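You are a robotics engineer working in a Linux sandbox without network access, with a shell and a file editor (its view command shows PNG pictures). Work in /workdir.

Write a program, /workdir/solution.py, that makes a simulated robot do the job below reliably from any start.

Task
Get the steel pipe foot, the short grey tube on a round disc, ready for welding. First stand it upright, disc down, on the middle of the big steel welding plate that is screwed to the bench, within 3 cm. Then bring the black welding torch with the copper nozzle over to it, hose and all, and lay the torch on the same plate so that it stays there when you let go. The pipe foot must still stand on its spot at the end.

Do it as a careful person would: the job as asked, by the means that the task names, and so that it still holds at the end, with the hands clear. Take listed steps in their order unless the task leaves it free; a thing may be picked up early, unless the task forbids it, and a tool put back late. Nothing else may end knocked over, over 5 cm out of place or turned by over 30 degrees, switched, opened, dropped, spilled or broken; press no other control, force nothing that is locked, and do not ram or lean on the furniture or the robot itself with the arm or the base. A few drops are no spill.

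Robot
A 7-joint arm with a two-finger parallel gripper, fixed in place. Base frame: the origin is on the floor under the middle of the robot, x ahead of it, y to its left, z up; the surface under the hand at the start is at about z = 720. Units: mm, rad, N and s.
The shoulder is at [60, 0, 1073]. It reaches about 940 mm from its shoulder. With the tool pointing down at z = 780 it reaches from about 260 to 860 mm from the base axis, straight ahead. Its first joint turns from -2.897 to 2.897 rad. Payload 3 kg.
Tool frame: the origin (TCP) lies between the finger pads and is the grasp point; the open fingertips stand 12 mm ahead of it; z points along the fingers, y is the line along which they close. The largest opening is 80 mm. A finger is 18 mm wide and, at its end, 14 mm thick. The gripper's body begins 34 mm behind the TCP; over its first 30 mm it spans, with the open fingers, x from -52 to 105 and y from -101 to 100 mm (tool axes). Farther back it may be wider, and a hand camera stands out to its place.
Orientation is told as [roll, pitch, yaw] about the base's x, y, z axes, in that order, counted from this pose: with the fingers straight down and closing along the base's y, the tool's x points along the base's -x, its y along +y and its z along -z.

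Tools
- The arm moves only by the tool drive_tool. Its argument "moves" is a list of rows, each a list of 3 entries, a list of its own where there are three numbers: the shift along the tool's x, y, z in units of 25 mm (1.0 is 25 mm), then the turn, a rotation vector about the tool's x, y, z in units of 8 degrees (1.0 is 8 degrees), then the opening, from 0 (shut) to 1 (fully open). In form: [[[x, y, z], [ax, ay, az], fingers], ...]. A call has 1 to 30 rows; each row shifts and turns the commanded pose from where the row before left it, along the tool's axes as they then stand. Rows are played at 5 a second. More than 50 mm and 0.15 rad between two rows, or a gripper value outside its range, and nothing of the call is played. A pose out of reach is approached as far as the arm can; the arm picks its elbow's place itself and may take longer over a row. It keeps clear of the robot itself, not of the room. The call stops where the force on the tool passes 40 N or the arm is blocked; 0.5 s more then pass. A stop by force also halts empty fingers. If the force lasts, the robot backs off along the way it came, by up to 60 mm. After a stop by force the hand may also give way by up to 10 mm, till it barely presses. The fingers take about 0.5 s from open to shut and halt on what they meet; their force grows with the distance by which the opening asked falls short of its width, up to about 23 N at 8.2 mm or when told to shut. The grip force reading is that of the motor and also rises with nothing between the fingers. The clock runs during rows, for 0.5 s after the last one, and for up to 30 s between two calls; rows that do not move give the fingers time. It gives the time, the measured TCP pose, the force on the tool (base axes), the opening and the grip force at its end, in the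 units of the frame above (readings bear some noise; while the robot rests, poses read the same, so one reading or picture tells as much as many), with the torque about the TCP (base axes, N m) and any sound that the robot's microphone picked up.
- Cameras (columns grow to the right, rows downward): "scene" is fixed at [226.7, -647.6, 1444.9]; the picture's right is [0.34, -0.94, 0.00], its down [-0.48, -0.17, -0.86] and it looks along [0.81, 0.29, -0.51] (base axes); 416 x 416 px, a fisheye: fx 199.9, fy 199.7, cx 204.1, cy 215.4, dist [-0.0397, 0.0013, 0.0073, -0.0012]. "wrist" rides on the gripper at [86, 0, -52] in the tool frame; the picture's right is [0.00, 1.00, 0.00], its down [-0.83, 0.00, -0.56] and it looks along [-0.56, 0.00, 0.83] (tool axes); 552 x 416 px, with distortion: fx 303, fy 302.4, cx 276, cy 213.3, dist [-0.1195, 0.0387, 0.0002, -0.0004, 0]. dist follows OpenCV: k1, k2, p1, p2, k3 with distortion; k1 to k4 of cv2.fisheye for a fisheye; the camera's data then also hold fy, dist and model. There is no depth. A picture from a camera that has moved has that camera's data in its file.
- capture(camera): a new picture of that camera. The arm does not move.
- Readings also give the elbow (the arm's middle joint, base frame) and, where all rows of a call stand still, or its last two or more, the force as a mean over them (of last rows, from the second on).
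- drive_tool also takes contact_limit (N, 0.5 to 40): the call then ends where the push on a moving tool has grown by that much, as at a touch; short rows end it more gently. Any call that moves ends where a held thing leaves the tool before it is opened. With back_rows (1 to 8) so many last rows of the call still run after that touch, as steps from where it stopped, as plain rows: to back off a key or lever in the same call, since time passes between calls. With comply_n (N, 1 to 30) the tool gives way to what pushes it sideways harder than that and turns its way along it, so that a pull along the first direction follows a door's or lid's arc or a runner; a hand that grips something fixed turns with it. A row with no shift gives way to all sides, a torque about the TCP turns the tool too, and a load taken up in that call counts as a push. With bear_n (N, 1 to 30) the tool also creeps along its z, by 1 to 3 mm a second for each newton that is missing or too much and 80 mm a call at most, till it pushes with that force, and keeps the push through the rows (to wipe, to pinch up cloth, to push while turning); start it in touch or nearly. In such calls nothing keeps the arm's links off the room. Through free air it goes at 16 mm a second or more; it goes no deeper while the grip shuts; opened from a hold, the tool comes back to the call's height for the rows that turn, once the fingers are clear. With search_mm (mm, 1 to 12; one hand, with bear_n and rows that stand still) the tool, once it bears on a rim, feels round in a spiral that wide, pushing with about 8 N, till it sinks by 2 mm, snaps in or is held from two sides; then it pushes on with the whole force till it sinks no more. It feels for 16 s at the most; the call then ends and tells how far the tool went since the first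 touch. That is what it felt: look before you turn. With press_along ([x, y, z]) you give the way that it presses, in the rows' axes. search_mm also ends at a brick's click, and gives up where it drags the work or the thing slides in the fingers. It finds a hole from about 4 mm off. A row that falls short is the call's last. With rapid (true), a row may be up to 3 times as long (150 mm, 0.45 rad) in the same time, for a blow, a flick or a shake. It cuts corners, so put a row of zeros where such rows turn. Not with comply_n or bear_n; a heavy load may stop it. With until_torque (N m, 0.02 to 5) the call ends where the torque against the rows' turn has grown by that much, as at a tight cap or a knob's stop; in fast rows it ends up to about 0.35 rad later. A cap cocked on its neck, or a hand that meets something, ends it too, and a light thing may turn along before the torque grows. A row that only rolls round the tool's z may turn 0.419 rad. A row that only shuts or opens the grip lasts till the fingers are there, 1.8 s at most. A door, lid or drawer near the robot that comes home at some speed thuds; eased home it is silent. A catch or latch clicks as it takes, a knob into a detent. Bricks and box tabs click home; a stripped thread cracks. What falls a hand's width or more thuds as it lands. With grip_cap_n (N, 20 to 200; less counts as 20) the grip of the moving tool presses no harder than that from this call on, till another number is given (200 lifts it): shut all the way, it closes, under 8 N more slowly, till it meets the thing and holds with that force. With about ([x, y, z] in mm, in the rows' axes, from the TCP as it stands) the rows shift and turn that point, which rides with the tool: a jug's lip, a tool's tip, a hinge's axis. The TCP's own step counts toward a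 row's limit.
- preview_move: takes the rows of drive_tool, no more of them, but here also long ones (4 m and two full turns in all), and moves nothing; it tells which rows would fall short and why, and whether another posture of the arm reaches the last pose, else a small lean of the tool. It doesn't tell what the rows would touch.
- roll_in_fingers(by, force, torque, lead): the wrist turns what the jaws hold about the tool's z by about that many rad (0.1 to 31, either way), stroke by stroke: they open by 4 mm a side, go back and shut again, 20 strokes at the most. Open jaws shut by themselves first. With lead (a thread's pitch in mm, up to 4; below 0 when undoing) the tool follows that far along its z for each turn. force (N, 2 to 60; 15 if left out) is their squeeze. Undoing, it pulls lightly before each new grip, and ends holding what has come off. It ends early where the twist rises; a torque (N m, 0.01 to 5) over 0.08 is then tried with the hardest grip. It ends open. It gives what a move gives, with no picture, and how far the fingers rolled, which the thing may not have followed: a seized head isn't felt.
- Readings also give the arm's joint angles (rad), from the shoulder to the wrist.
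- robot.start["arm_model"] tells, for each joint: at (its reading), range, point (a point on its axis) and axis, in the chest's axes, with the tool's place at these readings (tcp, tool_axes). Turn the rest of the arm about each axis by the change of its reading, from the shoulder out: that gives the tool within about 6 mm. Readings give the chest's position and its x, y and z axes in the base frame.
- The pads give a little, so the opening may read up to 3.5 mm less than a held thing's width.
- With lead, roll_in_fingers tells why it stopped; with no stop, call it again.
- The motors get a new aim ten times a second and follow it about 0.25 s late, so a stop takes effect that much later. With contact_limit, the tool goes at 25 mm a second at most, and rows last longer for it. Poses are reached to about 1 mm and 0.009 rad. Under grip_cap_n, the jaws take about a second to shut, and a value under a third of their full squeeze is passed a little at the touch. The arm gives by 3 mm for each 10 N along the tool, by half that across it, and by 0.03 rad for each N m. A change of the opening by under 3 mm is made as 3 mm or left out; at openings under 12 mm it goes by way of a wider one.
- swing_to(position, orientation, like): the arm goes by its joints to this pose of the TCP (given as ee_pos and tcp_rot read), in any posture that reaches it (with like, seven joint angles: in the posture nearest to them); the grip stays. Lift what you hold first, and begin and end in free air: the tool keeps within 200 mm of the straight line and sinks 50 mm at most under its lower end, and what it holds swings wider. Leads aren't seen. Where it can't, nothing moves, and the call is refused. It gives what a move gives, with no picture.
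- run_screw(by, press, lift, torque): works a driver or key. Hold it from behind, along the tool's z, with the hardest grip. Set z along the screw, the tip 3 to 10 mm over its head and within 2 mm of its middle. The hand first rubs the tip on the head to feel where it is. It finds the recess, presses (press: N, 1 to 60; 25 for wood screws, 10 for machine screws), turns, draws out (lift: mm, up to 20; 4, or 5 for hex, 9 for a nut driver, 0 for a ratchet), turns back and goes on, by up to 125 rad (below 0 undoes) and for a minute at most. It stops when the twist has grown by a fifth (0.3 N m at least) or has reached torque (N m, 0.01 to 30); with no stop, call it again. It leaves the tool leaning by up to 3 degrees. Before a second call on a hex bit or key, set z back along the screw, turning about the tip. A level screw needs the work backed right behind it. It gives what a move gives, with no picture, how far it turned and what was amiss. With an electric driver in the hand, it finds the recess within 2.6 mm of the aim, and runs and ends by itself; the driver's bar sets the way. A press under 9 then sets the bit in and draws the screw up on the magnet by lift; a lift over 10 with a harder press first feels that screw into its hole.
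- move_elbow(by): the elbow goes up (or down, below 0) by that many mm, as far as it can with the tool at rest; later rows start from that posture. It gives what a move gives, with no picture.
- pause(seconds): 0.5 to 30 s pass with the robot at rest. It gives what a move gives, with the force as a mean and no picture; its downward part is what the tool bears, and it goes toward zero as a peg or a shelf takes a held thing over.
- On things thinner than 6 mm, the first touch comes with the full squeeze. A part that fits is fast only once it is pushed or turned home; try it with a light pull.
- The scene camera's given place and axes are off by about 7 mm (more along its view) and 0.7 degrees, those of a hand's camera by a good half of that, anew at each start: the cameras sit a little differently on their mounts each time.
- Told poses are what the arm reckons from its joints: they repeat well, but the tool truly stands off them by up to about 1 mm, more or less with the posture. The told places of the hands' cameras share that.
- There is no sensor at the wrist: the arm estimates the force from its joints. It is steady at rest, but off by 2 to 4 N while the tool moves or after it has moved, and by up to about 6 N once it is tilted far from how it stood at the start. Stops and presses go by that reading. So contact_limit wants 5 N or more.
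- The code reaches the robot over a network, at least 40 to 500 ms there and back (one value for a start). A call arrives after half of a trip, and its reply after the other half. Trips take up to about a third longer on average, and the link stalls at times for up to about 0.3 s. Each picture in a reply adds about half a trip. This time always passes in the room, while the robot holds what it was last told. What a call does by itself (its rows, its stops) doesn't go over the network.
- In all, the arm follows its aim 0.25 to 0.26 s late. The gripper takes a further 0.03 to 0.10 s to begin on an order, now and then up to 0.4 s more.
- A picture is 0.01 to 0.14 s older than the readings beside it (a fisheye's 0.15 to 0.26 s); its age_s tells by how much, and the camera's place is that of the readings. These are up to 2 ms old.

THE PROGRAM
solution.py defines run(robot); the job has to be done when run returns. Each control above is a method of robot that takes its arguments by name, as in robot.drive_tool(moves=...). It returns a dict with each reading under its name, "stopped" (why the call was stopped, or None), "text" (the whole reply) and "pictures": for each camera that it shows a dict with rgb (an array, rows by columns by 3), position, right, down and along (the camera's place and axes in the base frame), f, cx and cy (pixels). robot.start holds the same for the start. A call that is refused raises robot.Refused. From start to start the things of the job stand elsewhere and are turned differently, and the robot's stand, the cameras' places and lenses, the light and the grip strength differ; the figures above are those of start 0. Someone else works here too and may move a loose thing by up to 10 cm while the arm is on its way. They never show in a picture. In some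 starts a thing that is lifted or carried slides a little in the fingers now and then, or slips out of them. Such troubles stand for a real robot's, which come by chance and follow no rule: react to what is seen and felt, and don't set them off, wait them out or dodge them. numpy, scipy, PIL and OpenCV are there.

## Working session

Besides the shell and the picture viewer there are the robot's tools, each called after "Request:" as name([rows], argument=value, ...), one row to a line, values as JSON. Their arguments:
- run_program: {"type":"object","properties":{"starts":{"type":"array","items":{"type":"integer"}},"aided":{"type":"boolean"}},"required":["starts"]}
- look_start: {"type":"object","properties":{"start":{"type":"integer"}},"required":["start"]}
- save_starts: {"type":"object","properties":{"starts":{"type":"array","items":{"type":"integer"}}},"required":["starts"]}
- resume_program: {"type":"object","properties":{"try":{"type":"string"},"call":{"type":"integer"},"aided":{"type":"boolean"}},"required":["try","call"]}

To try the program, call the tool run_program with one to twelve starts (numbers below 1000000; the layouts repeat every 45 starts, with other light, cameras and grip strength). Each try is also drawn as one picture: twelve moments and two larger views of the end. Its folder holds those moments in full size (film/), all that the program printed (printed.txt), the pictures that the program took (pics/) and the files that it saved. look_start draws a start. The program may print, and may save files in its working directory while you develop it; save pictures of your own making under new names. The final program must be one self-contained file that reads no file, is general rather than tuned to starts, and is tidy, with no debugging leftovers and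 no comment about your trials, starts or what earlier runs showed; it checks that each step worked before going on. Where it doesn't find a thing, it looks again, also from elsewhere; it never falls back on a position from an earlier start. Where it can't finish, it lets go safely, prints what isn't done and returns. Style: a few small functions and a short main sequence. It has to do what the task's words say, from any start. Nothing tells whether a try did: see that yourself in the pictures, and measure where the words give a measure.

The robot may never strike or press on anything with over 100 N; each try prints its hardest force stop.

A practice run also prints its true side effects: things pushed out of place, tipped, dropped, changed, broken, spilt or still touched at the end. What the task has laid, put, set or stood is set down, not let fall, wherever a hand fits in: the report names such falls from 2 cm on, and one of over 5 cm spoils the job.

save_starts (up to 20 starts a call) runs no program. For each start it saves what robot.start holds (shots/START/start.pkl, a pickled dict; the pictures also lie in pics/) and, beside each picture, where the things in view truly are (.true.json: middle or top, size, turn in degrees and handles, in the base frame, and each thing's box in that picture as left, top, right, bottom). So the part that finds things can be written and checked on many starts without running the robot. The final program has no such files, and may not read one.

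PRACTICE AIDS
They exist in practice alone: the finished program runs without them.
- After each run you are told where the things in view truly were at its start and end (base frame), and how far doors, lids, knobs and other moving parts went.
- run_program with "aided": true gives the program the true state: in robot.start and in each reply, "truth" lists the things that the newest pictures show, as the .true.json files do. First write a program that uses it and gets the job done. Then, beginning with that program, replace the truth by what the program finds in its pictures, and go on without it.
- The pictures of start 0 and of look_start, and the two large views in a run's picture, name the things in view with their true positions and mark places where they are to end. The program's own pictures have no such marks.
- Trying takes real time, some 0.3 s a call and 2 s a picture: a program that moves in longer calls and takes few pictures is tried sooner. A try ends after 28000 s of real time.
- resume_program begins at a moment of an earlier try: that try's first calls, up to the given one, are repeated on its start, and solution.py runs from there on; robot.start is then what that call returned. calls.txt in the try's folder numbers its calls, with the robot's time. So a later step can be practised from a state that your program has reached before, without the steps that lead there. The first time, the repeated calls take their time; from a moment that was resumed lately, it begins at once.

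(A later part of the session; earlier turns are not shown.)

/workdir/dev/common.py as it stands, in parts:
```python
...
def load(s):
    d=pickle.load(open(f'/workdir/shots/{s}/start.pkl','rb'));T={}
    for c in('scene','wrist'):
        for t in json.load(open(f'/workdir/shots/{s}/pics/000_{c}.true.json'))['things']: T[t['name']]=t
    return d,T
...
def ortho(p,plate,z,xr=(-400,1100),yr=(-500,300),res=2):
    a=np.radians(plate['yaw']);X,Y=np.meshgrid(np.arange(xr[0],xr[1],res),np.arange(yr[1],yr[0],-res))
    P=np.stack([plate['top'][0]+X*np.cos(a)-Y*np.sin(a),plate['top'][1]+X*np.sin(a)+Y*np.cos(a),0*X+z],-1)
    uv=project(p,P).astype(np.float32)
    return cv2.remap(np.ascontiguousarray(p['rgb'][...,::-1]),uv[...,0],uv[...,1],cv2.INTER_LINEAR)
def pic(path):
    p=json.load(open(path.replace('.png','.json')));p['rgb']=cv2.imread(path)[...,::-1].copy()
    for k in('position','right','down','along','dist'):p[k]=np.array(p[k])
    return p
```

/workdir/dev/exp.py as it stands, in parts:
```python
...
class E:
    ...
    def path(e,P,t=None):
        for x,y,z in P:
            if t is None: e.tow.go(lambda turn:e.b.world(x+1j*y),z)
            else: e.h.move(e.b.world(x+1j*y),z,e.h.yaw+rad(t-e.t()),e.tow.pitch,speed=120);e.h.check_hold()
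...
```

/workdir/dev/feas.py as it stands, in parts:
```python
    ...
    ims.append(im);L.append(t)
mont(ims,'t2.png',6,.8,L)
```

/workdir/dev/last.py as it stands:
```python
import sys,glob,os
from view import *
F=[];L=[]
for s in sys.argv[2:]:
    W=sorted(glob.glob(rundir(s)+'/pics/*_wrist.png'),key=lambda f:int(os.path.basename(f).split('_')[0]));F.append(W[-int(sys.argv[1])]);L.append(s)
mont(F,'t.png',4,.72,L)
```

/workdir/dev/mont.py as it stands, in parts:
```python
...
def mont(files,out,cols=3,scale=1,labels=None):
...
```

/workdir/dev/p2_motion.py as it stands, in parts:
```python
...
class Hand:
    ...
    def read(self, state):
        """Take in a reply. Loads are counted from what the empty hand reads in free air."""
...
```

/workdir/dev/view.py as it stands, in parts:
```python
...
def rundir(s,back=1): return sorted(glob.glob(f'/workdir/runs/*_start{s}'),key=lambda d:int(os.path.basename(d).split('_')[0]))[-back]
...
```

```bash
cd /workdir; cat solution.py
```

```text
"""Stand the pipe foot on the middle of the welding plate, then lay the torch beside it.

Things are found by matching their outlines to the wrist camera's pictures, and looked at again after each step.
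Places in the horizontal plane are complex numbers (x + iy, mm); angles are in rad.
"""
from collections import namedtuple
from contextlib import suppress

import cv2
import numpy as np
from scipy.spatial.transform import Rotation

BENCH_Z, PLATE_Z = 720, 732
PLATE_HALF = 200 + 150j
SHOULDER = 60
TRAVEL_Z = 980
ATTEMPTS = 15
SURE = 1.55  # the least score at which a match counts as the thing

Find = namedtuple("Find", "score at turn roll", defaults=[0.0])


def unit(angle):
    return np.exp(1j * angle)


def wrap(angle, middle=0.0):
    return (angle - middle + np.pi) % (2 * np.pi) - np.pi + middle


def bearing(at):
    return np.angle(at - SHOULDER)


def best(finds):
    return max(finds, key=lambda find: find.score)


# ---------------------------------------------------------------- seeing

def lines(*ends, count=10):
    return np.concatenate([np.linspace(a, b, count) for a, b in ends])


def rings(*radii):
    return np.outer(radii, unit(np.arange(20) * np.pi / 10)).ravel()


def plate_outlines(*offsets):
    corners = [PLATE_HALF + d + 1j * d for d in offsets]
    return lines(*[(s * c, k * c.conjugate()) for c in corners for s in (1, -1) for k in (1, -1)], count=7)


# A model lists (colour cue, height above the support, weight, points seen from above).
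PLATE = [("grey", 12, 1, plate_outlines(-3, -12, -50)), ("beige", 6, 1, plate_outlines(4, 14))]
CLAMP = [("red", 46, 1, rings(4, 9)), ("red", 46, -1, rings(22))]
FOOT = [("grey", 4, 0.5, rings(15, 24, 31)), ("beige", 2, 0.5, rings(38, 46)),
        ("edge", 4, 1.4, rings(33)), ("edge", 4, -1.4, rings(27, 42)),
        ("shade", 55, 0.7, rings(5, 11)), ("shade", 55, -0.7, rings(15.5, 20))]
# The torch's origin is its grip, behind the trigger; x points to the neck, y to the trigger's side.
TORCH = [("teal", 30, 1, lines((29 - 2j, 72 - 2j), (29 + 2j, 72 + 2j))),
         ("teal", 30, -1, lines((-25, 19), (25 - 14j, 75 - 14j), (83, 125), count=6)),
         ("red", 17, 0.7, lines((34 + 21j, 81 + 21j))),
         ("copper", 18, 0.7, lines((195 + 38j, 225 + 68j))),
         ("dark", 24, 0.7, lines((-31 - 13j, 89 - 13j), (-31 + 13j, 25 + 13j), (-75, -40))),
         ("dark", 20, -0.7, lines((-31 - 22j, 89 - 22j), (-65 + 22j, 25 + 22j), (-75 - 20j, -43 - 20j)))]


def rolled(model, roll):
    """The torch's model as it looks once the hose has rolled it about its handle, nozzle up."""
    for cue, height, weight, points in model:
        section = (points.imag + 1j * (height - 15)) * unit(0 if cue == "dark" else roll)
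        yield cue, 15 + section.imag.mean(), weight, points.real + 1j * section.real


def bench_colour(pictures):
    """The bench top is the largest bright surface in view; it sets the white balance."""
    pixels = np.concatenate([p["rgb"][:280].reshape(-1, 3) for p in pictures]).astype(float)
    light = pixels.sum(1)
    low, high = np.percentile(light, [75, 93])
    return np.median(pixels[(light >= low) & (light <= high)], axis=0)


def add_cues(picture, white):
    """Rate every pixel for each colour cue; the pixels of the open fingers count for nothing."""
    rgb = cv2.GaussianBlur(picture["rgb"].astype(np.float32), (0, 0), 0.8)
    r, g, b = np.moveaxis(np.log(rgb / white + 0.04), -1, 0)
    shade = -(r + g + b) / 3

    def ramp(value, low, high):
        return np.clip((value - low) / (high - low), 0, 1)

    grey = ramp(b - r, 0.03, 0.11)
    edge = ramp(np.hypot(*np.gradient(shade)), 0.01, 0.05)
    cues = dict(shade=shade, dark=ramp(shade, 0.3, 1.1), edge=edge, grey=grey, beige=1 - grey,
                teal=ramp(np.minimum(g, b) - r, 0.12, 0.3), red=ramp(r - g, 0.25, 0.55),
                copper=ramp(r - b, 0.2, 0.45))
    rows, columns = np.indices(shade.shape)
    clear = (rows < 285) | (abs(columns - picture["cx"]) < 95)
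    return {**picture, **{name: (cue * clear).astype(np.float32) for name, cue in cues.items()}}


def top_view(picture, cue, places, z):
    """The cue as it is seen at these places of the horizontal plane at height z."""
    points = np.stack([places.real, places.imag, np.full(places.shape, z)], -1) - picture["position"]
    x, y, depth = (points @ np.array(picture[axis]) for axis in ("right", "down", "along"))
    x, y = x / np.maximum(depth, 1), y / np.maximum(depth, 1)
    r2 = x * x + y * y
    bend = 1 + picture["dist"][0] * r2 + picture["dist"][1] * r2 * r2
    u = np.where((depth > 1) & (r2 < 2), picture["cx"] + picture["f"] * x * bend, -9)
    v = np.clip(picture["cy"] + picture["fy"] * y * bend, -9, 9999)
    return cv2.remap(picture[cue], u.astype(np.float32), v.astype(np.float32), cv2.INTER_LINEAR)


def match(picture, model, level, near, span, step, turns, roll):
    """The model's best place within span of near, and its best turn."""
    model = list(rolled(model, roll))
    half = int(span / step)
    rim = int(max(abs(points).max() for *_, points in model) / step) + 1
    axis = step * np.arange(-half - rim, half + rim + 1)
    places = near + axis[:, None] + 1j * axis
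    views = [top_view(picture, cue, places, level + height) * (weight / len(points))
             for cue, height, weight, points in model]
    finds = []
    for turn in turns:
        score = np.zeros((2 * half + 1,) * 2, np.float32)
        for view, (*_, points) in zip(views, model):
            for cell in np.round(points * unit(turn) / step) + rim + 1j * rim:
                score += view[int(cell.real):, int(cell.imag):][:len(score), :len(score)]
        i, j = np.unravel_index(score.argmax(), score.shape)
        finds.append(Find(float(score[i, j]), places[i + rim, j + rim], turn, roll))
    return best(finds)


def find(picture, model, level, near, span):
    """Search coarsely through all turns, then finely round the best."""
    is_round = model is not PLATE and model is not TORCH
    step = 10 if model is PLATE else 4 if span > 200 else 2.5
    rolls = np.radians([0, 55, 30, 85, -20] if model is TORCH else [0])
    turns = [0] if is_round else np.radians(range(0, 360, 5))
    coarse = best(match(picture, model, level, near, span, step, turns, roll) for roll in rolls[:2])
    turns = [0] if is_round else coarse.turn + np.radians(np.arange(-7, 8))
    return best(match(picture, model, level, coarse.at, 4 * step, 1, turns, roll) for roll in rolls)


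# ---------------------------------------------------------------- moving

class Missed(Exception):
    """The hand did not get hold of the thing, or has lost it."""


def tool_axes(yaw, pitch, roll=0.0):
    return Rotation.from_euler("xyz", [roll, pitch, yaw]) * Rotation.from_euler("y", np.pi)


def wrist_yaw(yaw, at):
    """The same yaw, counted so that it lies within the wrist's range at that place."""
    return wrap(yaw, bearing(at) + np.pi / 4)


class Hand:
    """The gripper: its pose, what it feels, and its moves."""

    def __init__(self, robot):
        self.robot, self.opening, self.idle_loads = robot, 1.0, []
        self.read(robot.start)

    def read(self, state):
        """Take in a reply. Loads are counted from what the empty hand reads in free air."""
        x, y, self.z = state["ee_pos"]
        self.roll, self.pitch, yaw = state["tcp_rot"]
        self.at = x + 1j * y
        self.yaw = wrist_yaw(yaw, self.at)
        self.gap, self.stopped = state["finger_gap"], state.get("stopped")
        self.elbow_aside = abs(state["joint angles"][2]) > 0.7
        load = np.array([*state["ft_force"], state["torque"][2]])
        if self.opening == 1 and self.z > 830 and not self.stopped:
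            self.idle_loads.append(load)
        fx, fy, fz, self.twist = load - np.median(self.idle_loads or [0], axis=0)
        self.pull, self.burden = fx + 1j * fy, -fz

    def move(self, at, z, yaw, pitch=0.0, roll=0.0, speed=200, **options):
        """Go straight to a pose; False if the move was stopped on the way."""
        start = np.array([self.at.real, self.at.imag, self.z, self.yaw, self.pitch, self.roll])
        change = np.array([at.real, at.imag, z, yaw, pitch, roll]) - start
        count = int(max(np.linalg.norm(change[:3]) * 5 / speed, abs(change[3:]).sum() / 0.12)) + 1
        axes = [tool_axes(*(start + change * k / count)[3:]) for k in range(count + 1)]
        rows = [[(a.inv().apply(change[:3]) / count / 25).tolist(),
                 ((a.inv() * b).as_rotvec(degrees=True) / 8).tolist(), self.opening]
                for a, b in zip(axes, axes[1:])]
        for first in range(0, count, 30):
            self.read(self.robot.drive_tool(moves=rows[first:first + 30], **options))
            if self.stopped:
                return False
        return True

    def move_z(self, z, **options):
        return self.move(self.at, z, self.yaw, self.pitch, self.roll, **options)

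    def travel(self, at, z, yaw, pitch):
        """Cross the bench high up, by the joints, so that the arm arrives with its elbow on top."""
        if self.z < TRAVEL_Z - 10:
            self.move_z(TRAVEL_Z)
        like = [float(bearing(at)), 0.4, 0, 1.8, 0, 0.9, float(bearing(at) - yaw)]
        try:
            self.read(self.robot.swing_to(position=[at.real, at.imag, z], orientation=[0, pitch, wrap(yaw)], like=like))
        except self.robot.Refused:
            self.move(at, z, yaw, pitch)

    def set_fingers(self, *openings):
        self.opening = openings[-1]
        self.read(self.robot.drive_tool(moves=[[[0, 0, 0], [0, 0, 0], opening] for opening in openings]))

    def check_hold(self):
        if self.gap < 10:
            raise Missed

    def grip(self, at, z, *angles):
        """Feel the way down to the grip pose and shut the fingers."""
        self.move(at, z, *angles, speed=14, contact_limit=12)
        if self.z > z + 14:
            raise Missed
        self.set_fingers(0.0)

    def set_down(self, z):
        """Lower the held thing till it bears; where it meets something early, press on gently."""
        for _ in range(2):
            if self.z > z + 8:
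                self.move_z(z - 16, speed=14, contact_limit=8)

    def let_go(self):
        """Open slowly, so that the thing settles between the fingers, and rise clear of it."""
        held = min(self.gap / 80 + 0.04, 1) if self.gap > 10 else 1
        self.set_fingers(*np.repeat(np.linspace(held, 1, 13 if held < 1 else 1), 2).tolist())
        self.move_z(max(self.z, 880), speed=120)
        if self.burden > 3.5:
            self.shed_hose()

    def shed_hose(self):
        """The hose hangs on the gripper's body: dip one side, or else the other, and draw it out from under."""
        at, across = self.at, 1j * unit(self.yaw)
        first = np.copysign(1, (self.pull / across).real)
        for side in (first, -first):
            self.move(at + 120 * side * across, 850, self.yaw, 0, 0.7 * side, contact_limit=12)
            if self.burden < 3:
                break
        self.move_z(TRAVEL_Z)

    def hover(self, target, distance, tilt, yaw):
        """Bring the camera to this distance from a place on the bench, tilted from the vertical."""
        pitch = np.radians(26) - tilt
        lens = tool_axes(yaw, pitch).apply([86, 0, -52])
        at = target - distance * np.sin(tilt) * unit(yaw) - complex(*lens[:2])
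        z = BENCH_Z + distance * np.cos(tilt) - lens[2]
        yaw = wrist_yaw(yaw, at)
        if abs(at - self.at) > 150 or abs(yaw - self.yaw) > 0.8 or self.elbow_aside:
            self.travel(at, max(z, TRAVEL_Z), yaw, pitch)
        if abs(at - self.at) + abs(z - self.z) + 100 * abs(yaw - self.yaw) + 100 * abs(pitch - self.pitch) > 8:
            self.move(at, z, yaw, pitch)


# ---------------------------------------------------------------- finding the things

class Bench:
    """What is known of the bench. Its own frame has the plate's middle as origin and y away from the robot."""

    def __init__(self, hand):
        self.hand, self.middle, self.axis = hand, None, 1
        self.white, self.overview, self.latest = None, [], None
        self.clamps, self.foot, self.torch = [], None, None

    def local(self, at):
        return (at - self.middle) / self.axis

    def world(self, place):
        return self.middle + place * self.axis

    def inset(self, at):
        """How far a place lies inside the plate's edges."""
        place = self.local(at)
        return np.minimum(PLATE_HALF.real - abs(place.real), PLATE_HALF.imag - abs(place.imag))

    def near_machines(self, at):
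        """Whether a place lies at the back of the bench, beside the plate, where the machines stand."""
        return self.local(at).imag > -110 and self.inset(at) < -30

    def level(self, at):
        return PLATE_Z if self.inset(at) > 0 else BENCH_Z

    def picture(self):
        raw = self.hand.robot.capture(camera="wrist")["pictures"]["wrist"]
        return raw if self.white is None else add_cues(raw, self.white)

    def survey(self, bearings, radius):
        """Take overlapping pictures of everything within reach."""
        shots = []
        for angle in np.radians(bearings):
            self.hand.hover(SHOULDER + radius * unit(angle), 600, np.radians(25), angle)
            shots.append((self.picture(), SHOULDER + radius * unit(angle)))
        if self.white is None:
            self.white = bench_colour([picture for picture, _ in shots])
        self.overview = [(add_cues(picture, self.white), middle) for picture, middle in shots]

    def candidates(self, model, fresh):
        """Likely places of a thing, best first, from one survey after another."""
        for bearings, radius in (((50, 10, -30), 570), ((-30, 15, 60), 430), ((70, 30, -10, -50), 680)):
            if fresh or not self.overview:
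                self.survey(bearings, radius)
            finds = [find(picture, model, BENCH_Z, middle, 420) for picture, middle in self.overview]
            finds = [f for f in finds if 200 < abs(f.at - SHOULDER) < 920]
            yield from sorted(finds, key=lambda f: -f.score)[:2]
            fresh = True

    def find_plate(self):
        """Set the bench's frame by the plate, and note the earth clamp that sits on it."""
        for guess in self.candidates(PLATE, fresh=False):
            self.hand.hover(guess.at, 450, np.radians(22), bearing(guess.at))
            picture = self.picture()
            plate = find(picture, PLATE, BENCH_Z, guess.at, 120)
            if plate.score > 1.5:
                self.middle, self.axis = plate.at, unit(plate.turn)
                if self.local(SHOULDER).imag > 0:
                    self.axis = -self.axis
                clamp = find(picture, CLAMP, PLATE_Z, plate.at, 190)
                self.clamps = [clamp] if clamp.score > 0.4 else []
                return True
        return False

    def glance(self, model, near, span=130):
        """Find the foot or the torch near a place from where the camera is now."""
        picture = self.latest = self.picture()
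< truncated lines 332-334 >
...level(seen.at), seen.at, 30)
        return seen if seen.score > SURE else None

    def rise(self, model, seen):
        """How far above its support the thing lies, if a close look shows it where it was seen before."""
        picture = self.picture()
        rises, least = ((0, 12, 24, 36), SURE) if model is TORCH else ((0,), SURE - 0.25)
        for rise in rises:
            again = find(picture, model, self.level(seen.at) + rise, seen.at, 40)
            if again.score > least and abs(again.at - seen.at) < 16 and abs(wrap(again.turn - seen.turn)) < 0.2:
                return rise
        raise Missed

    def inspect(self, model, guess):
        """Look closely, following the thing until it lies where the camera is aimed."""
        for _ in range(3):
            if model is TORCH:
                target = guess.at + 60 * unit(guess.turn) - 50 * unit(bearing(guess.at))
                self.hand.hover(target, 330, np.radians(8), torch_yaw(guess))
            else:
                self.hand.hover(guess.at, 260, np.radians(26), bearing(guess.at))
            seen = self.glance(model, guess.at, 190)
            if seen is None or (abs(seen.at - guess.at) < 40 and abs(wrap(seen.turn - guess.turn)) < 0.6):
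                return seen
            guess = seen
        return seen

    def locate(self, model, guess):
        """Look where the thing is thought to be; failing that, search the whole bench."""
        seen = guess and self.inspect(model, guess)
        if not seen:
            for hint in self.candidates(model, fresh=guess is not None):
                seen = self.inspect(model, hint)
                if seen:
                    break
        return seen


def pick(hand, bench, model, seen, grip_pose):
    """Close in on a thing, make sure that it is still there, and grip it."""
    at, z, *angles = grip_pose
    x, y, down = tool_axes(*angles).apply([0, 0, 1])
    slant = (x + 1j * y) / down
    hand.move(at + 150 * slant, z + 150, *angles)
    if not hand.move(at + 55 * slant, z + 55, *angles, contact_limit=14):
        raise Missed
    rise = bench.rise(model, seen)
    hand.grip(at + rise * slant, z + rise, *angles)
    if not 25 < hand.gap < 54:
        raise Missed


# ---------------------------------------------------------------- the pipe foot

FOOT_SPOT = -6 - 6j  # in the bench's frame; a little to the near side, for reach
FOOT_GRIP = 35  # above its disc's underside
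FOOT_CARRY_Z = 804  # low, in case it slips, but with the fingertips above its rim once it stands on the plate


def stand_foot(hand, bench):
    """Carry the foot to the plate's middle. The hand leans outward, for reach."""
    spot, lean = bench.world(FOOT_SPOT), np.radians(-18)
    for _ in range(ATTEMPTS):
        foot = bench.foot = bench.locate(FOOT, bench.foot)
        if not foot:
            return False
        if abs(foot.at - spot) < 14:
            return True
        with suppress(Missed):
            pick(hand, bench, FOOT, foot, (foot.at, bench.level(foot.at) + FOOT_GRIP, bearing(foot.at), lean))
            if hand.move_z(FOOT_CARRY_Z, speed=100):
                hand.move(spot, FOOT_CARRY_Z, bearing(spot), lean, speed=120)
            bench.foot = foot._replace(at=hand.at)
            hand.check_hold()
            hand.set_down(PLATE_Z + FOOT_GRIP)
        hand.let_go()
    return False


def foot_in_place(bench):
    """Whether the foot still stands on its spot."""
    bench.foot = bench.locate(FOOT, bench.foot)
    return bench.foot and abs(bench.local(bench.foot.at) - FOOT_SPOT) < 19


# ---------------------------------------------------------------- the torch

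# Discs (place, radius) in the torch's frame: its outline with the first stretch of hose, and the open hand.
TORCH_DISCS = ([(x, 23) for x in range(-15, 90, 20)] + [(45 + 17j, 9), (80 + 17j, 9), (110, 10), (135, 7)]
               + [(162 + k * (1 + 1j), 11) for k in range(0, 80, 18)] + [(-45, 12), (-70, 6), (-95, -4), (-125, -16)])
HAND_DISCS = [(47j, 12), (-47j, 12)] + [(1j * y, 8) for y in range(-75, 76, 25)]
NOZZLE_TIP = 237 + 72j
CARRY_Z, SWING_Z = 830, 1000
TAUT = 13  # N: at this pull the hose has no slack left


def torch_yaw(torch):
    """Of the two ways round that the hand can grip the torch, the one that leaves the wrist most room."""
    middle = bearing(torch.at) + np.pi / 4
    return middle + wrap(2 * (torch.turn - middle)) / 2


def torch_grip(bench, torch):
    """The grip pose: leaning outward for reach, and away from the machines behind the torch."""
    yaw = torch_yaw(torch)
    lean = np.radians(8) * unit(bearing(torch.at) - yaw)
    z = bench.level(torch.at) + 17
    if not bench.near_machines(torch.at):
        return torch.at, z, yaw, -lean.real, 0.0
    side = np.clip(2 * (bench.axis / unit(yaw)).real, -1, 1)
    return torch.at - 14j * side * unit(yaw), z + 6 * abs(side), yaw, -lean.real, side * np.radians(12)


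def cramped(bench, torch):
    """Whether the last picture shows a machine where the hand's body would come down beside the handle."""
    patch = np.arange(-30, 31, 10)[:, None] + 1j * np.arange(40, 81, 5)
    sides = [torch.at + side * patch * unit(torch.turn) for side in (1, -1)]
    cover = max(np.mean(top_view(bench.latest, "grey", side, BENCH_Z) * (bench.inset(side) < -10)) for side in sides)
    return cover > 0.33 and bench.near_machines(torch.at)


def torch_margin(bench, at, turn, *rolls):
    """How well the torch lies on the plate: the room that its middle and its handle have to spare."""
    places = [bench.local(at + place * unit(turn)) for place in (27, *(82 + 30j * np.cos(rolls)))]
    return np.min([[150 - abs(place.real), 130 - abs(place.imag)] for place in places], axis=(0, 1))


class Tow:
    """Carries the gripped torch from its home, where it first lay, and lets it turn the way its hose wants it."""

    def __init__(self, hand, bench, torch, home):
        self.hand, self.bench, self.home = hand, bench, home
        self.offset = hand.yaw - torch.turn
        self.pitch, self.spare = hand.pitch, 20
        self.grip_height = min(hand.z - bench.level(torch.at), 28)
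        self.side = np.sign(bench.local(home).real)

    @property
    def turn(self):
        return self.hand.yaw - self.offset

    def homeward(self, vector):
        """A vector counted with x towards the torch's home and y towards the bench's back."""
        vector = vector / self.bench.axis
        return self.side * vector.real + 1j * vector.imag

    def hose_leaves(self, low, high):
        """Whether the hose leaves the torch between these angles, counted from homeward towards the bench's back."""
        return low < np.angle(self.homeward(-unit(self.turn))) < high

    def held_back(self):
        """Whether the hose pulls hard, or pulls and has no bend to give way with, or hangs over the machines."""
        pull = self.homeward(self.hand.pull).real
        return pull > 7 or (pull > 2.3 and self.hose_leaves(-0.55, 1.7)) or self.hose_leaves(0.3, 1.1)

    def crossing_height(self):
        """High, to lift the hose over what lies on the bench; but low where it could land on a machine."""
        return CARRY_Z if self.hose_leaves(0, 1.3) else SWING_Z - 30

    def step(self, at, z, give=0.8):
        """Move a little, and give way to the hose's twist by so many rad for each N m."""
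        hand = self.hand
        hand.move(at, z, hand.yaw + np.clip(give * hand.twist, -0.3, 0.3), self.pitch, speed=120)
        self.bench.torch = Find(0, hand.at, self.turn)
        hand.check_hold()

    def go(self, aim, z):
        """Go in short steps to aim(), or as far as the hose allows."""
        for _ in range(20):
            way, rise = aim() - self.hand.at, z - self.hand.z
            against = -(self.hand.pull * unit(-np.angle(way))).real
            if against > TAUT and abs(way) > 10:
                break
            share = min(1, (60 if against < 8 else 25) / max(np.hypot(abs(way), rise), 1))
            self.step(self.hand.at + way * share, self.hand.z + rise * share)
            if share == 1 or self.hand.stopped:
                break

    def lane(self, x, y):
        """An aim x from the plate's middle towards the torch's home, with torch and hose in front of all else."""
        def aim():
            depth = max(self.homeward(place * unit(self.turn)).imag for place in (NOZZLE_TIP, 162, -220))
            return self.bench.world(x * self.side + 1j * min(y, -depth - 30))
        return aim

    def berth(self, nearby=False):
        """Where to lay the torch as it is turned now: well on the plate, clear of foot and clamp, towards home."""
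        bench, along = self.bench, unit(self.turn)
        at = bench.world(self.side * np.arange(0, 181, 3)[:, None] + 1j * np.arange(-135, 0, 3)).ravel()
        if nearby:
            at = at[np.argsort(abs(at - self.hand.at))[:200]]
        clearance = np.min([abs(at + place * along - obstacle.at) - radius - 29
                            for place, radius in TORCH_DISCS + HAND_DISCS
                            for obstacle in (bench.foot, *bench.clamps)], axis=0)
        margin = torch_margin(bench, at, self.turn, 0, 1.2)
        merit = (0.6 * np.minimum(clearance, 24) + 2 * np.minimum(clearance, 7)
                 + np.minimum(margin, self.spare) + 2 * np.minimum(margin, 10)
                 + np.minimum(bench.inset(at), 25) + 0.2 * np.minimum(bench.inset(at + NOZZLE_TIP * along), 0)
                 - 0.2 * abs(at - self.home) - 3 * np.maximum(abs(at - SHOULDER) - 795, 0))
        return at[merit.argmax()]

    def draw_slack(self):
        """Pull more hose along the bench's front than the berth needs."""
        for x, z in ((200, SWING_Z), (-100, SWING_Z), (-170, 780)):
            self.go(self.lane(x, -400), z)
        self.go(self.lane(40, -180), self.crossing_height())
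        self.spare = 13

    def bring(self, slid):
        """Bring the torch over its berth, in line with its hose, so that the hose does not sweep the bench."""
        self.hand.move_z(790, speed=60)
        self.hand.check_hold()
        x = self.homeward(self.hand.at - self.bench.middle).real
        y = np.clip(self.bench.local(self.hand.at - 250 * unit(self.turn)).imag, -380, -130)
        for x, z in ((x - 20, 790), (x - 20, SWING_Z), (min(x, 200), SWING_Z)):
            self.go(self.lane(x, y), z)
        if slid or self.held_back():
            self.draw_slack()
        self.go(self.berth, self.crossing_height())
        self.go(self.berth, CARRY_Z)

    def settle(self):
        """Sink onto the berth. Giving way less and less averages out the errors of the twist readings."""
        hand = self.hand
        for give in (0.8, 0.7, 0.5):
            self.step(hand.at, CARRY_Z - 10 * give, give)
            self.go(self.berth, CARRY_Z)
        for z in (800, 775, 760):
            self.step(self.berth(nearby=True), z, 0.3)
        hand.set_down(PLATE_Z + 17)
        for _ in range(3):
            if hand.z < PLATE_Z + self.grip_height + 9 or not self.hose_leaves(0, 1.75):
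                break
            self.step(hand.at + (7 * self.side - 9j) * self.bench.axis, hand.z + 10, 0)  # ease the hose off the clamp
            hand.set_down(PLATE_Z + 17)


def pull_out(hand, bench, torch, by_nozzle):
    """Draw a torch that is hemmed in or hung up towards the bench's front, by its nozzle or its tail."""
    place, bend = (203 + 42j, np.pi / 4) if by_nozzle else (-95, 0)
    hold = Find(0, torch.at + place * unit(torch.turn), torch.turn + bend)
    yaw = torch_yaw(hold)
    lean = np.radians(np.interp(abs(hold.at - SHOULDER), [740, 820], [0, 14])) * unit(bearing(hold.at) - yaw)
    angles = yaw, -lean.real, lean.imag
    hand.move(hold.at, TRAVEL_Z, *angles)
    hand.move(hold.at, 880, *angles)
    hand.grip(hold.at, bench.level(hold.at) + 19, *angles)
    hand.move(hold.at - 120j * bench.axis, hand.z, *angles, contact_limit=15)


def stays(hand, bench, torch):
    """Whether the torch is still in the same place a while later."""
    hand.robot.pause(seconds=3)
    later = bench.glance(TORCH, torch.at)
    return later and abs(later.at - torch.at) < 4


def lies_flat(hand, bench, torch):
    """Look from a step aside: a torch that its hose holds up seems to shift; one that is only rolled, much less."""
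    across = 1j * unit(torch.turn)
    across *= -np.copysign(1, (across / unit(bearing(torch.at))).real)
    hand.move(hand.at + 130 * across, hand.z, hand.yaw, hand.pitch)
    aside = find(bench.picture(), TORCH, PLATE_Z, torch.at, 40)
    return ((torch.at - aside.at) / across).real < 7 + 12 * max(abs(torch.roll), abs(aside.roll))


def lay_torch(hand, bench):
    """Lay the torch on the plate, and again if it fell or its hose drew it away; each time less margin will do."""
    home = laid = missed = None  # where it first lay, where it was laid last, where a grip has just failed
    layings = pulls = 0
    dropped = False
    for _ in range(ATTEMPTS):
        torch = bench.torch = bench.locate(TORCH, bench.torch)
        if not torch:
            return False
        margin = torch_margin(bench, torch.at, torch.turn, torch.roll)
        placed = not dropped and margin > np.clip(12 - 10 * layings, -15, 2)
        if placed and not stays(hand, bench, torch):
            continue
        if placed and lies_flat(hand, bench, torch):
            return True
        home = home or torch.at
        with suppress(Missed):
            if placed or (missed and abs(torch.at - missed) < 10) or cramped(bench, torch):
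                missed, pulls = None, pulls + 1
                pull_out(hand, bench, torch, by_nozzle=pulls % 2)
            else:
                missed = torch.at
                pick(hand, bench, TORCH, torch, torch_grip(bench, torch))
                tow, missed, dropped = Tow(hand, bench, torch, home), None, True
                tow.bring(slid=laid is not None and abs(torch.at - laid) > 15)
                tow.settle()
                layings, laid, dropped = layings + 1, hand.at, False
        hand.let_go()
    return False


# ---------------------------------------------------------------- the job

def prepare_weld(hand, bench):
    """Do the steps in their order, and tell how far they got."""
    if not bench.find_plate():
        return "Not done: the welding plate was not found; foot and torch are untouched."
    for _ in range(2):
        if not stand_foot(hand, bench):
            return "Not done: the pipe foot does not stand on the plate's middle, so the torch was not laid beside it."
        if not lay_torch(hand, bench):
            return "Not done: the pipe foot was stood on the plate, but the torch does not lie there."
        if foot_in_place(bench):
            return "Done: the pipe foot stands on the plate's middle and the torch lies beside it."
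    return "Not done: the torch lies on the plate, but the pipe foot has left its spot."


def run(robot):
    hand = Hand(robot)
    print(prepare_weld(hand, Bench(hand)))
    hand.move_z(max(hand.z, TRAVEL_Z))
```

```bash
cd /workdir/dev; cat view.py; python3 - <<'E'
from view import *
for s in (541,542,546,553,555,559,565,570,575,577,579,583):
    print(s, rundir(s))
E
python3 last.py 3 541 542 546 553 555 559 565 570 575 577 579 583; cp t.png t1.png
python3 - <<'E'
import re
src=open('ragfilm.py').read()
new="PL={541:(750,90,-90),542:(431,629,-45),546:(466,665,-45),553:(502,700,-45),555:(850,40,-90),559:(537,665,-45),565:(467,665,-45),570:(537,594,-45),575:(467,594,-45),577:(431,629,-45),579:(502,700,-45),583:(573,629,-45)}"
src=re.sub(r"PL=\{.*\}",new,src).replace("'t.png'","'t2.png'")
open('ragfilm63.py','w').write(src)
E
python3 ragfilm63.py
```

```text
import sys,glob,pickle
from common import *
def rundir(s,back=1): return sorted(glob.glob(f'/workdir/runs/*_start{s}'),key=lambda d:int(os.path.basename(d).split('_')[0]))[-back]
def shots(d):
    S=pickle.load(open(d+'/shots.pkl','rb'));F=sorted(glob.glob(d+'/pics/*.png'),key=lambda f:(int(os.path.basename(f).split('_')[0]),f))
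    out=[]
    for cam in('scene','wrist'):
        for s,f in zip([s for s in S if s['cam']==cam],[f for f in F if cam in os.path.basename(f)]): s['file']=f
    return [s for s in S if 'file' in s]
def scenes(d,size=270):
    S=shots(d);P=[s['truth']['welding plate'] for s in S if 'welding plate' in s['truth']][0];a=np.radians(P['yaw']);ims=[]
    pts=np.array([[P['top'][0]+x*np.cos(a)-y*np.sin(a),P['top'][1]+x*np.sin(a)+y*np.cos(a),z] for x in(-150,400,1050) for y in(-480,60) for z in(700,950)])
    for s in S[2:]:
        if s['cam']!='scene': continue
        p=pic(s['file']);u=project(p,pts);u=np.clip(u[u[:,0]>-90],0,415);lo,hi=u.min(0),u.max(0);c=(lo+hi)/2;h=max(hi-lo)/2
        M=np.array([[size/2/h,0,size/2-c[0]*size/2/h],[0,size/2/h,size/2-c[1]*size/2/h]])
        ims.append(cv2.warpAffine(np.clip(p['rgb'][...,::-1]*1.3,0,255).astype(np.uint8),M,(size,size),flags=cv2.INTER_CUBIC))
    return ims
if __name__=='__main__':
    mode=sys.argv[1];ims=[];L=[]
    if mode=='s':
        for s in sys.argv[2:]:
            I=scenes(rundir(s),330);I=I[:10]+[I[0]*0]*(-len(I[:10])%5);ims+=I;L+=[f'{s}.{i}' for i in range(len(I))]
        mont(ims,'/workdir/dev/t.png',5,1,L)
    else:
        tags=mode.split(',')
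        for s in sys.argv[2:]:
            for x in shots(rundir(s)):
                if x['tag'] in tags: ims.append(x['file']);L.append(f"{s} {x['tag']}")
        mont(ims,'/workdir/dev/t.png',4,.7,L)
541 /workdir/runs/063_start541
542 /workdir/runs/063_start542
546 /workdir/runs/063_start546
553 /workdir/runs/063_start553
555 /workdir/runs/063_start555
559 /workdir/runs/063_start559
565 /workdir/runs/063_start565
570 /workdir/runs/063_start570
575 /workdir/runs/063_start575
577 /workdir/runs/063_start577
579 /workdir/runs/063_start579
583 /workdir/runs/063_start583/workdir/dev/ragfilm63.py:10: RuntimeWarning: invalid value encountered in divide
  w=np.median(o.reshape(-1,3),0);o=o/w;g=o.mean(-1,keepdims=True);o=np.clip((g+(o-g)*5)*150,0,255).astype(np.uint8).copy()
/workdir/dev/ragfilm63.py:10: RuntimeWarning: invalid value encountered in cast
  w=np.median(o.reshape(-1,3),0);o=o/w;g=o.mean(-1,keepdims=True);o=np.clip((g+(o-g)*5)*150,0,255).astype(np.uint8).copy()
/workdir/dev/ragfilm63.py:10: RuntimeWarning: divide by zero encountered in divide
  w=np.median(o.reshape(-1,3),0);o=o/w;g=o.mean(-1,keepdims=True);o=np.clip((g+(o-g)*5)*150,0,255).astype(np.uint8).copy()
/workdir/dev/ragfilm63.py:10: RuntimeWarning: invalid value encountered in subtract
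  w=np.median(o.reshape(-1,3),0);o=o/w;g=o.mean(-1,keepdims=True);o=np.clip((g+(o-g)*5)*150,0,255).astype(np.uint8).copy()
```

View /workdir/dev/t1.png

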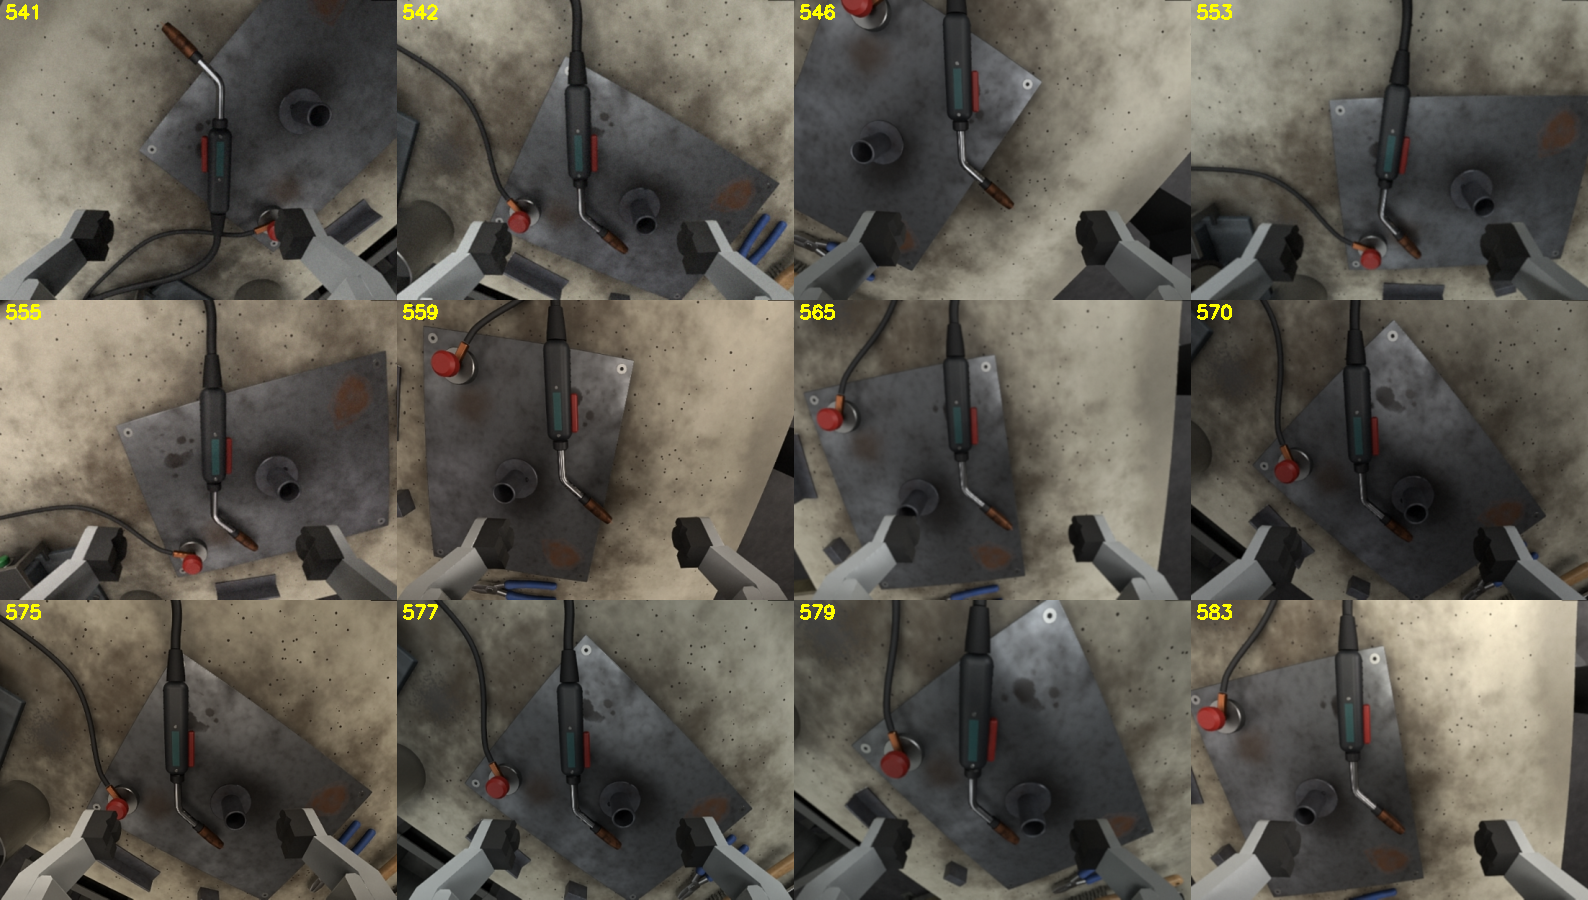

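View /workdir/dev/t2.png

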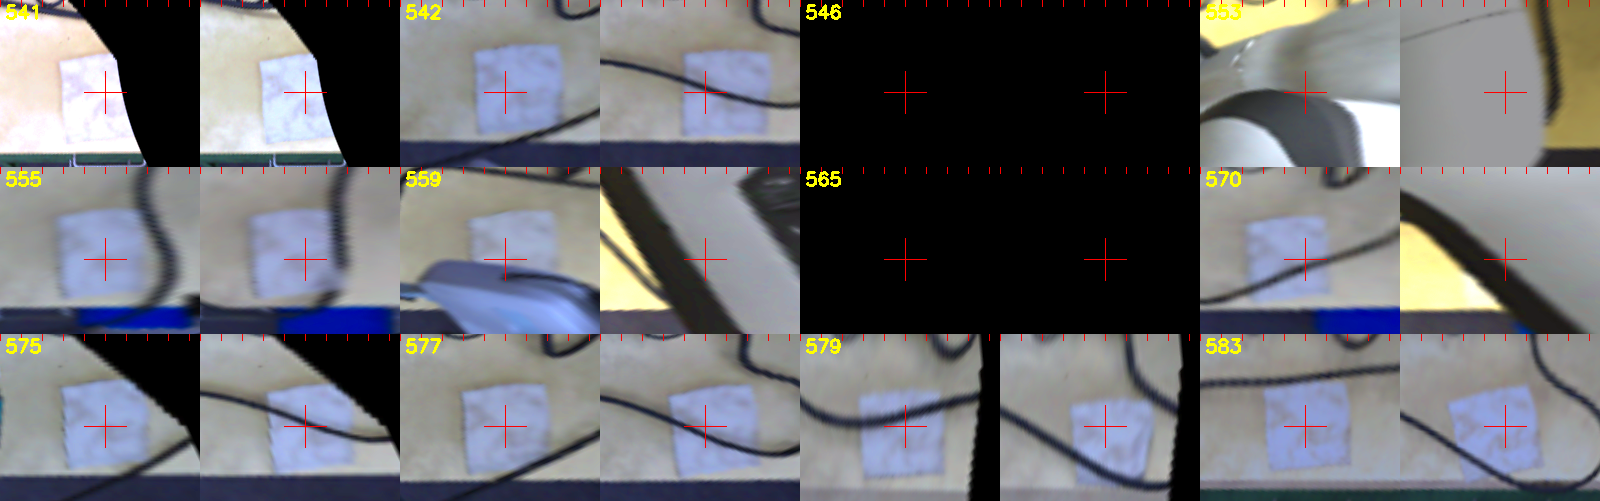

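```bash
cd /workdir/dev; ls /workdir/runs/063_start546 /workdir/runs/063_start546/film; ls /workdir/runs | tail -20; python3 - <<'E'
import json,glob,os,numpy as np
from view import *
for s in (541,542,546,553,555,559,565,570,575,577,579,583):
    d=rundir(s)
    W=sorted(glob.glob(d+'/pics/*_wrist.json'),key=lambda f:int(os.path.basename(f).split('_')[0]))
    out=[]
    for f in W:
        j=json.load(open(f))
        if j['position'][2]<920:
            p=np.degrees(np.arccos(-j['along'][2]))
            out.append(('F' if abs(p-52)<3 else 'T')+os.path.basename(f).split('_')[0])
    calls=open(d+'/calls.txt').read().splitlines()
    print(s,len(calls),out,open(d+'/printed.txt').read().strip()[:20])
E
```

```text
/workdir/runs/063_start546:
calls.txt
film
film.png
pics
printed.txt
solution.py

/workdir/runs/063_start546/film:
00_0s.png
01_13s.png
02_31s.png
03_43s.png
04_59s.png
05_77s.png
06_87s.png
07_103s.png
08_116s.png
09_130s.png
10_156s.png
11_173s.png
062_start128
062_start60
062_start70
062_start72
062_start75
062_start77
062_start82
062_start83
063_start541
063_start542
063_start546
063_start553
063_start555
063_start559
063_start565
063_start570
063_start575
063_start577
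063_start579
063_start583
541 92 ['F018', 'T039'] Done: the pipe foot 
542 76 ['F018', 'T042'] Done: the pipe foot 
546 99 ['F018', 'F029', 'T050'] Done: the pipe foot 
553 75 ['F017', 'T038'] Done: the pipe foot 
555 72 ['F017', 'T038'] Done: the pipe foot 
559 161 ['F019', 'T040', 'T132'] Done: the pipe foot 
565 105 ['F017', 'T039', 'T052'] Done: the pipe foot 
570 75 ['F017', 'T038'] Done: the pipe foot 
575 84 ['F017', 'T039', 'T052'] Done: the pipe foot 
577 74 ['F018', 'T040'] Done: the pipe foot 
579 150 ['F018', 'F032', 'T054', 'T067', 'T118'] Done: the pipe foot 
583 137 ['F017', 'F028', 'T049', 'T123'] Done: the pipe foot 
```

```bash
cd /workdir/dev; cat > ragall.py <<'E'
import glob,sys
from view import *
PL={553:(502,700,-45),559:(537,665,-45),570:(537,594,-45)}
ims=[];L=[]
for s,(x,y,yaw) in PL.items():
    d=rundir(s);p=pic(d+'/pics/000_scene.png');F=sorted(glob.glob(d+'/film/*'))
    for k,f in enumerate(F[:12]):
        p['rgb']=cv2.resize(cv2.imread(f)[:,120:520,::-1],(416,416),interpolation=cv2.INTER_CUBIC)
        o=ortho(p,dict(top=(x,y),yaw=yaw),722,(620,1100),(-470,-70),2.0).astype(np.uint8).copy()
        cv2.drawMarker(o,(int((872-620)/2),int((292-70)/2)),(0,0,255),cv2.MARKER_CROSS,50,1)
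        ims.append(o);L.append(f'{s}.{k}')
mont(ims,'t.png',6,1,L)
E
python3 ragall.py
```

```text
(no output)
```

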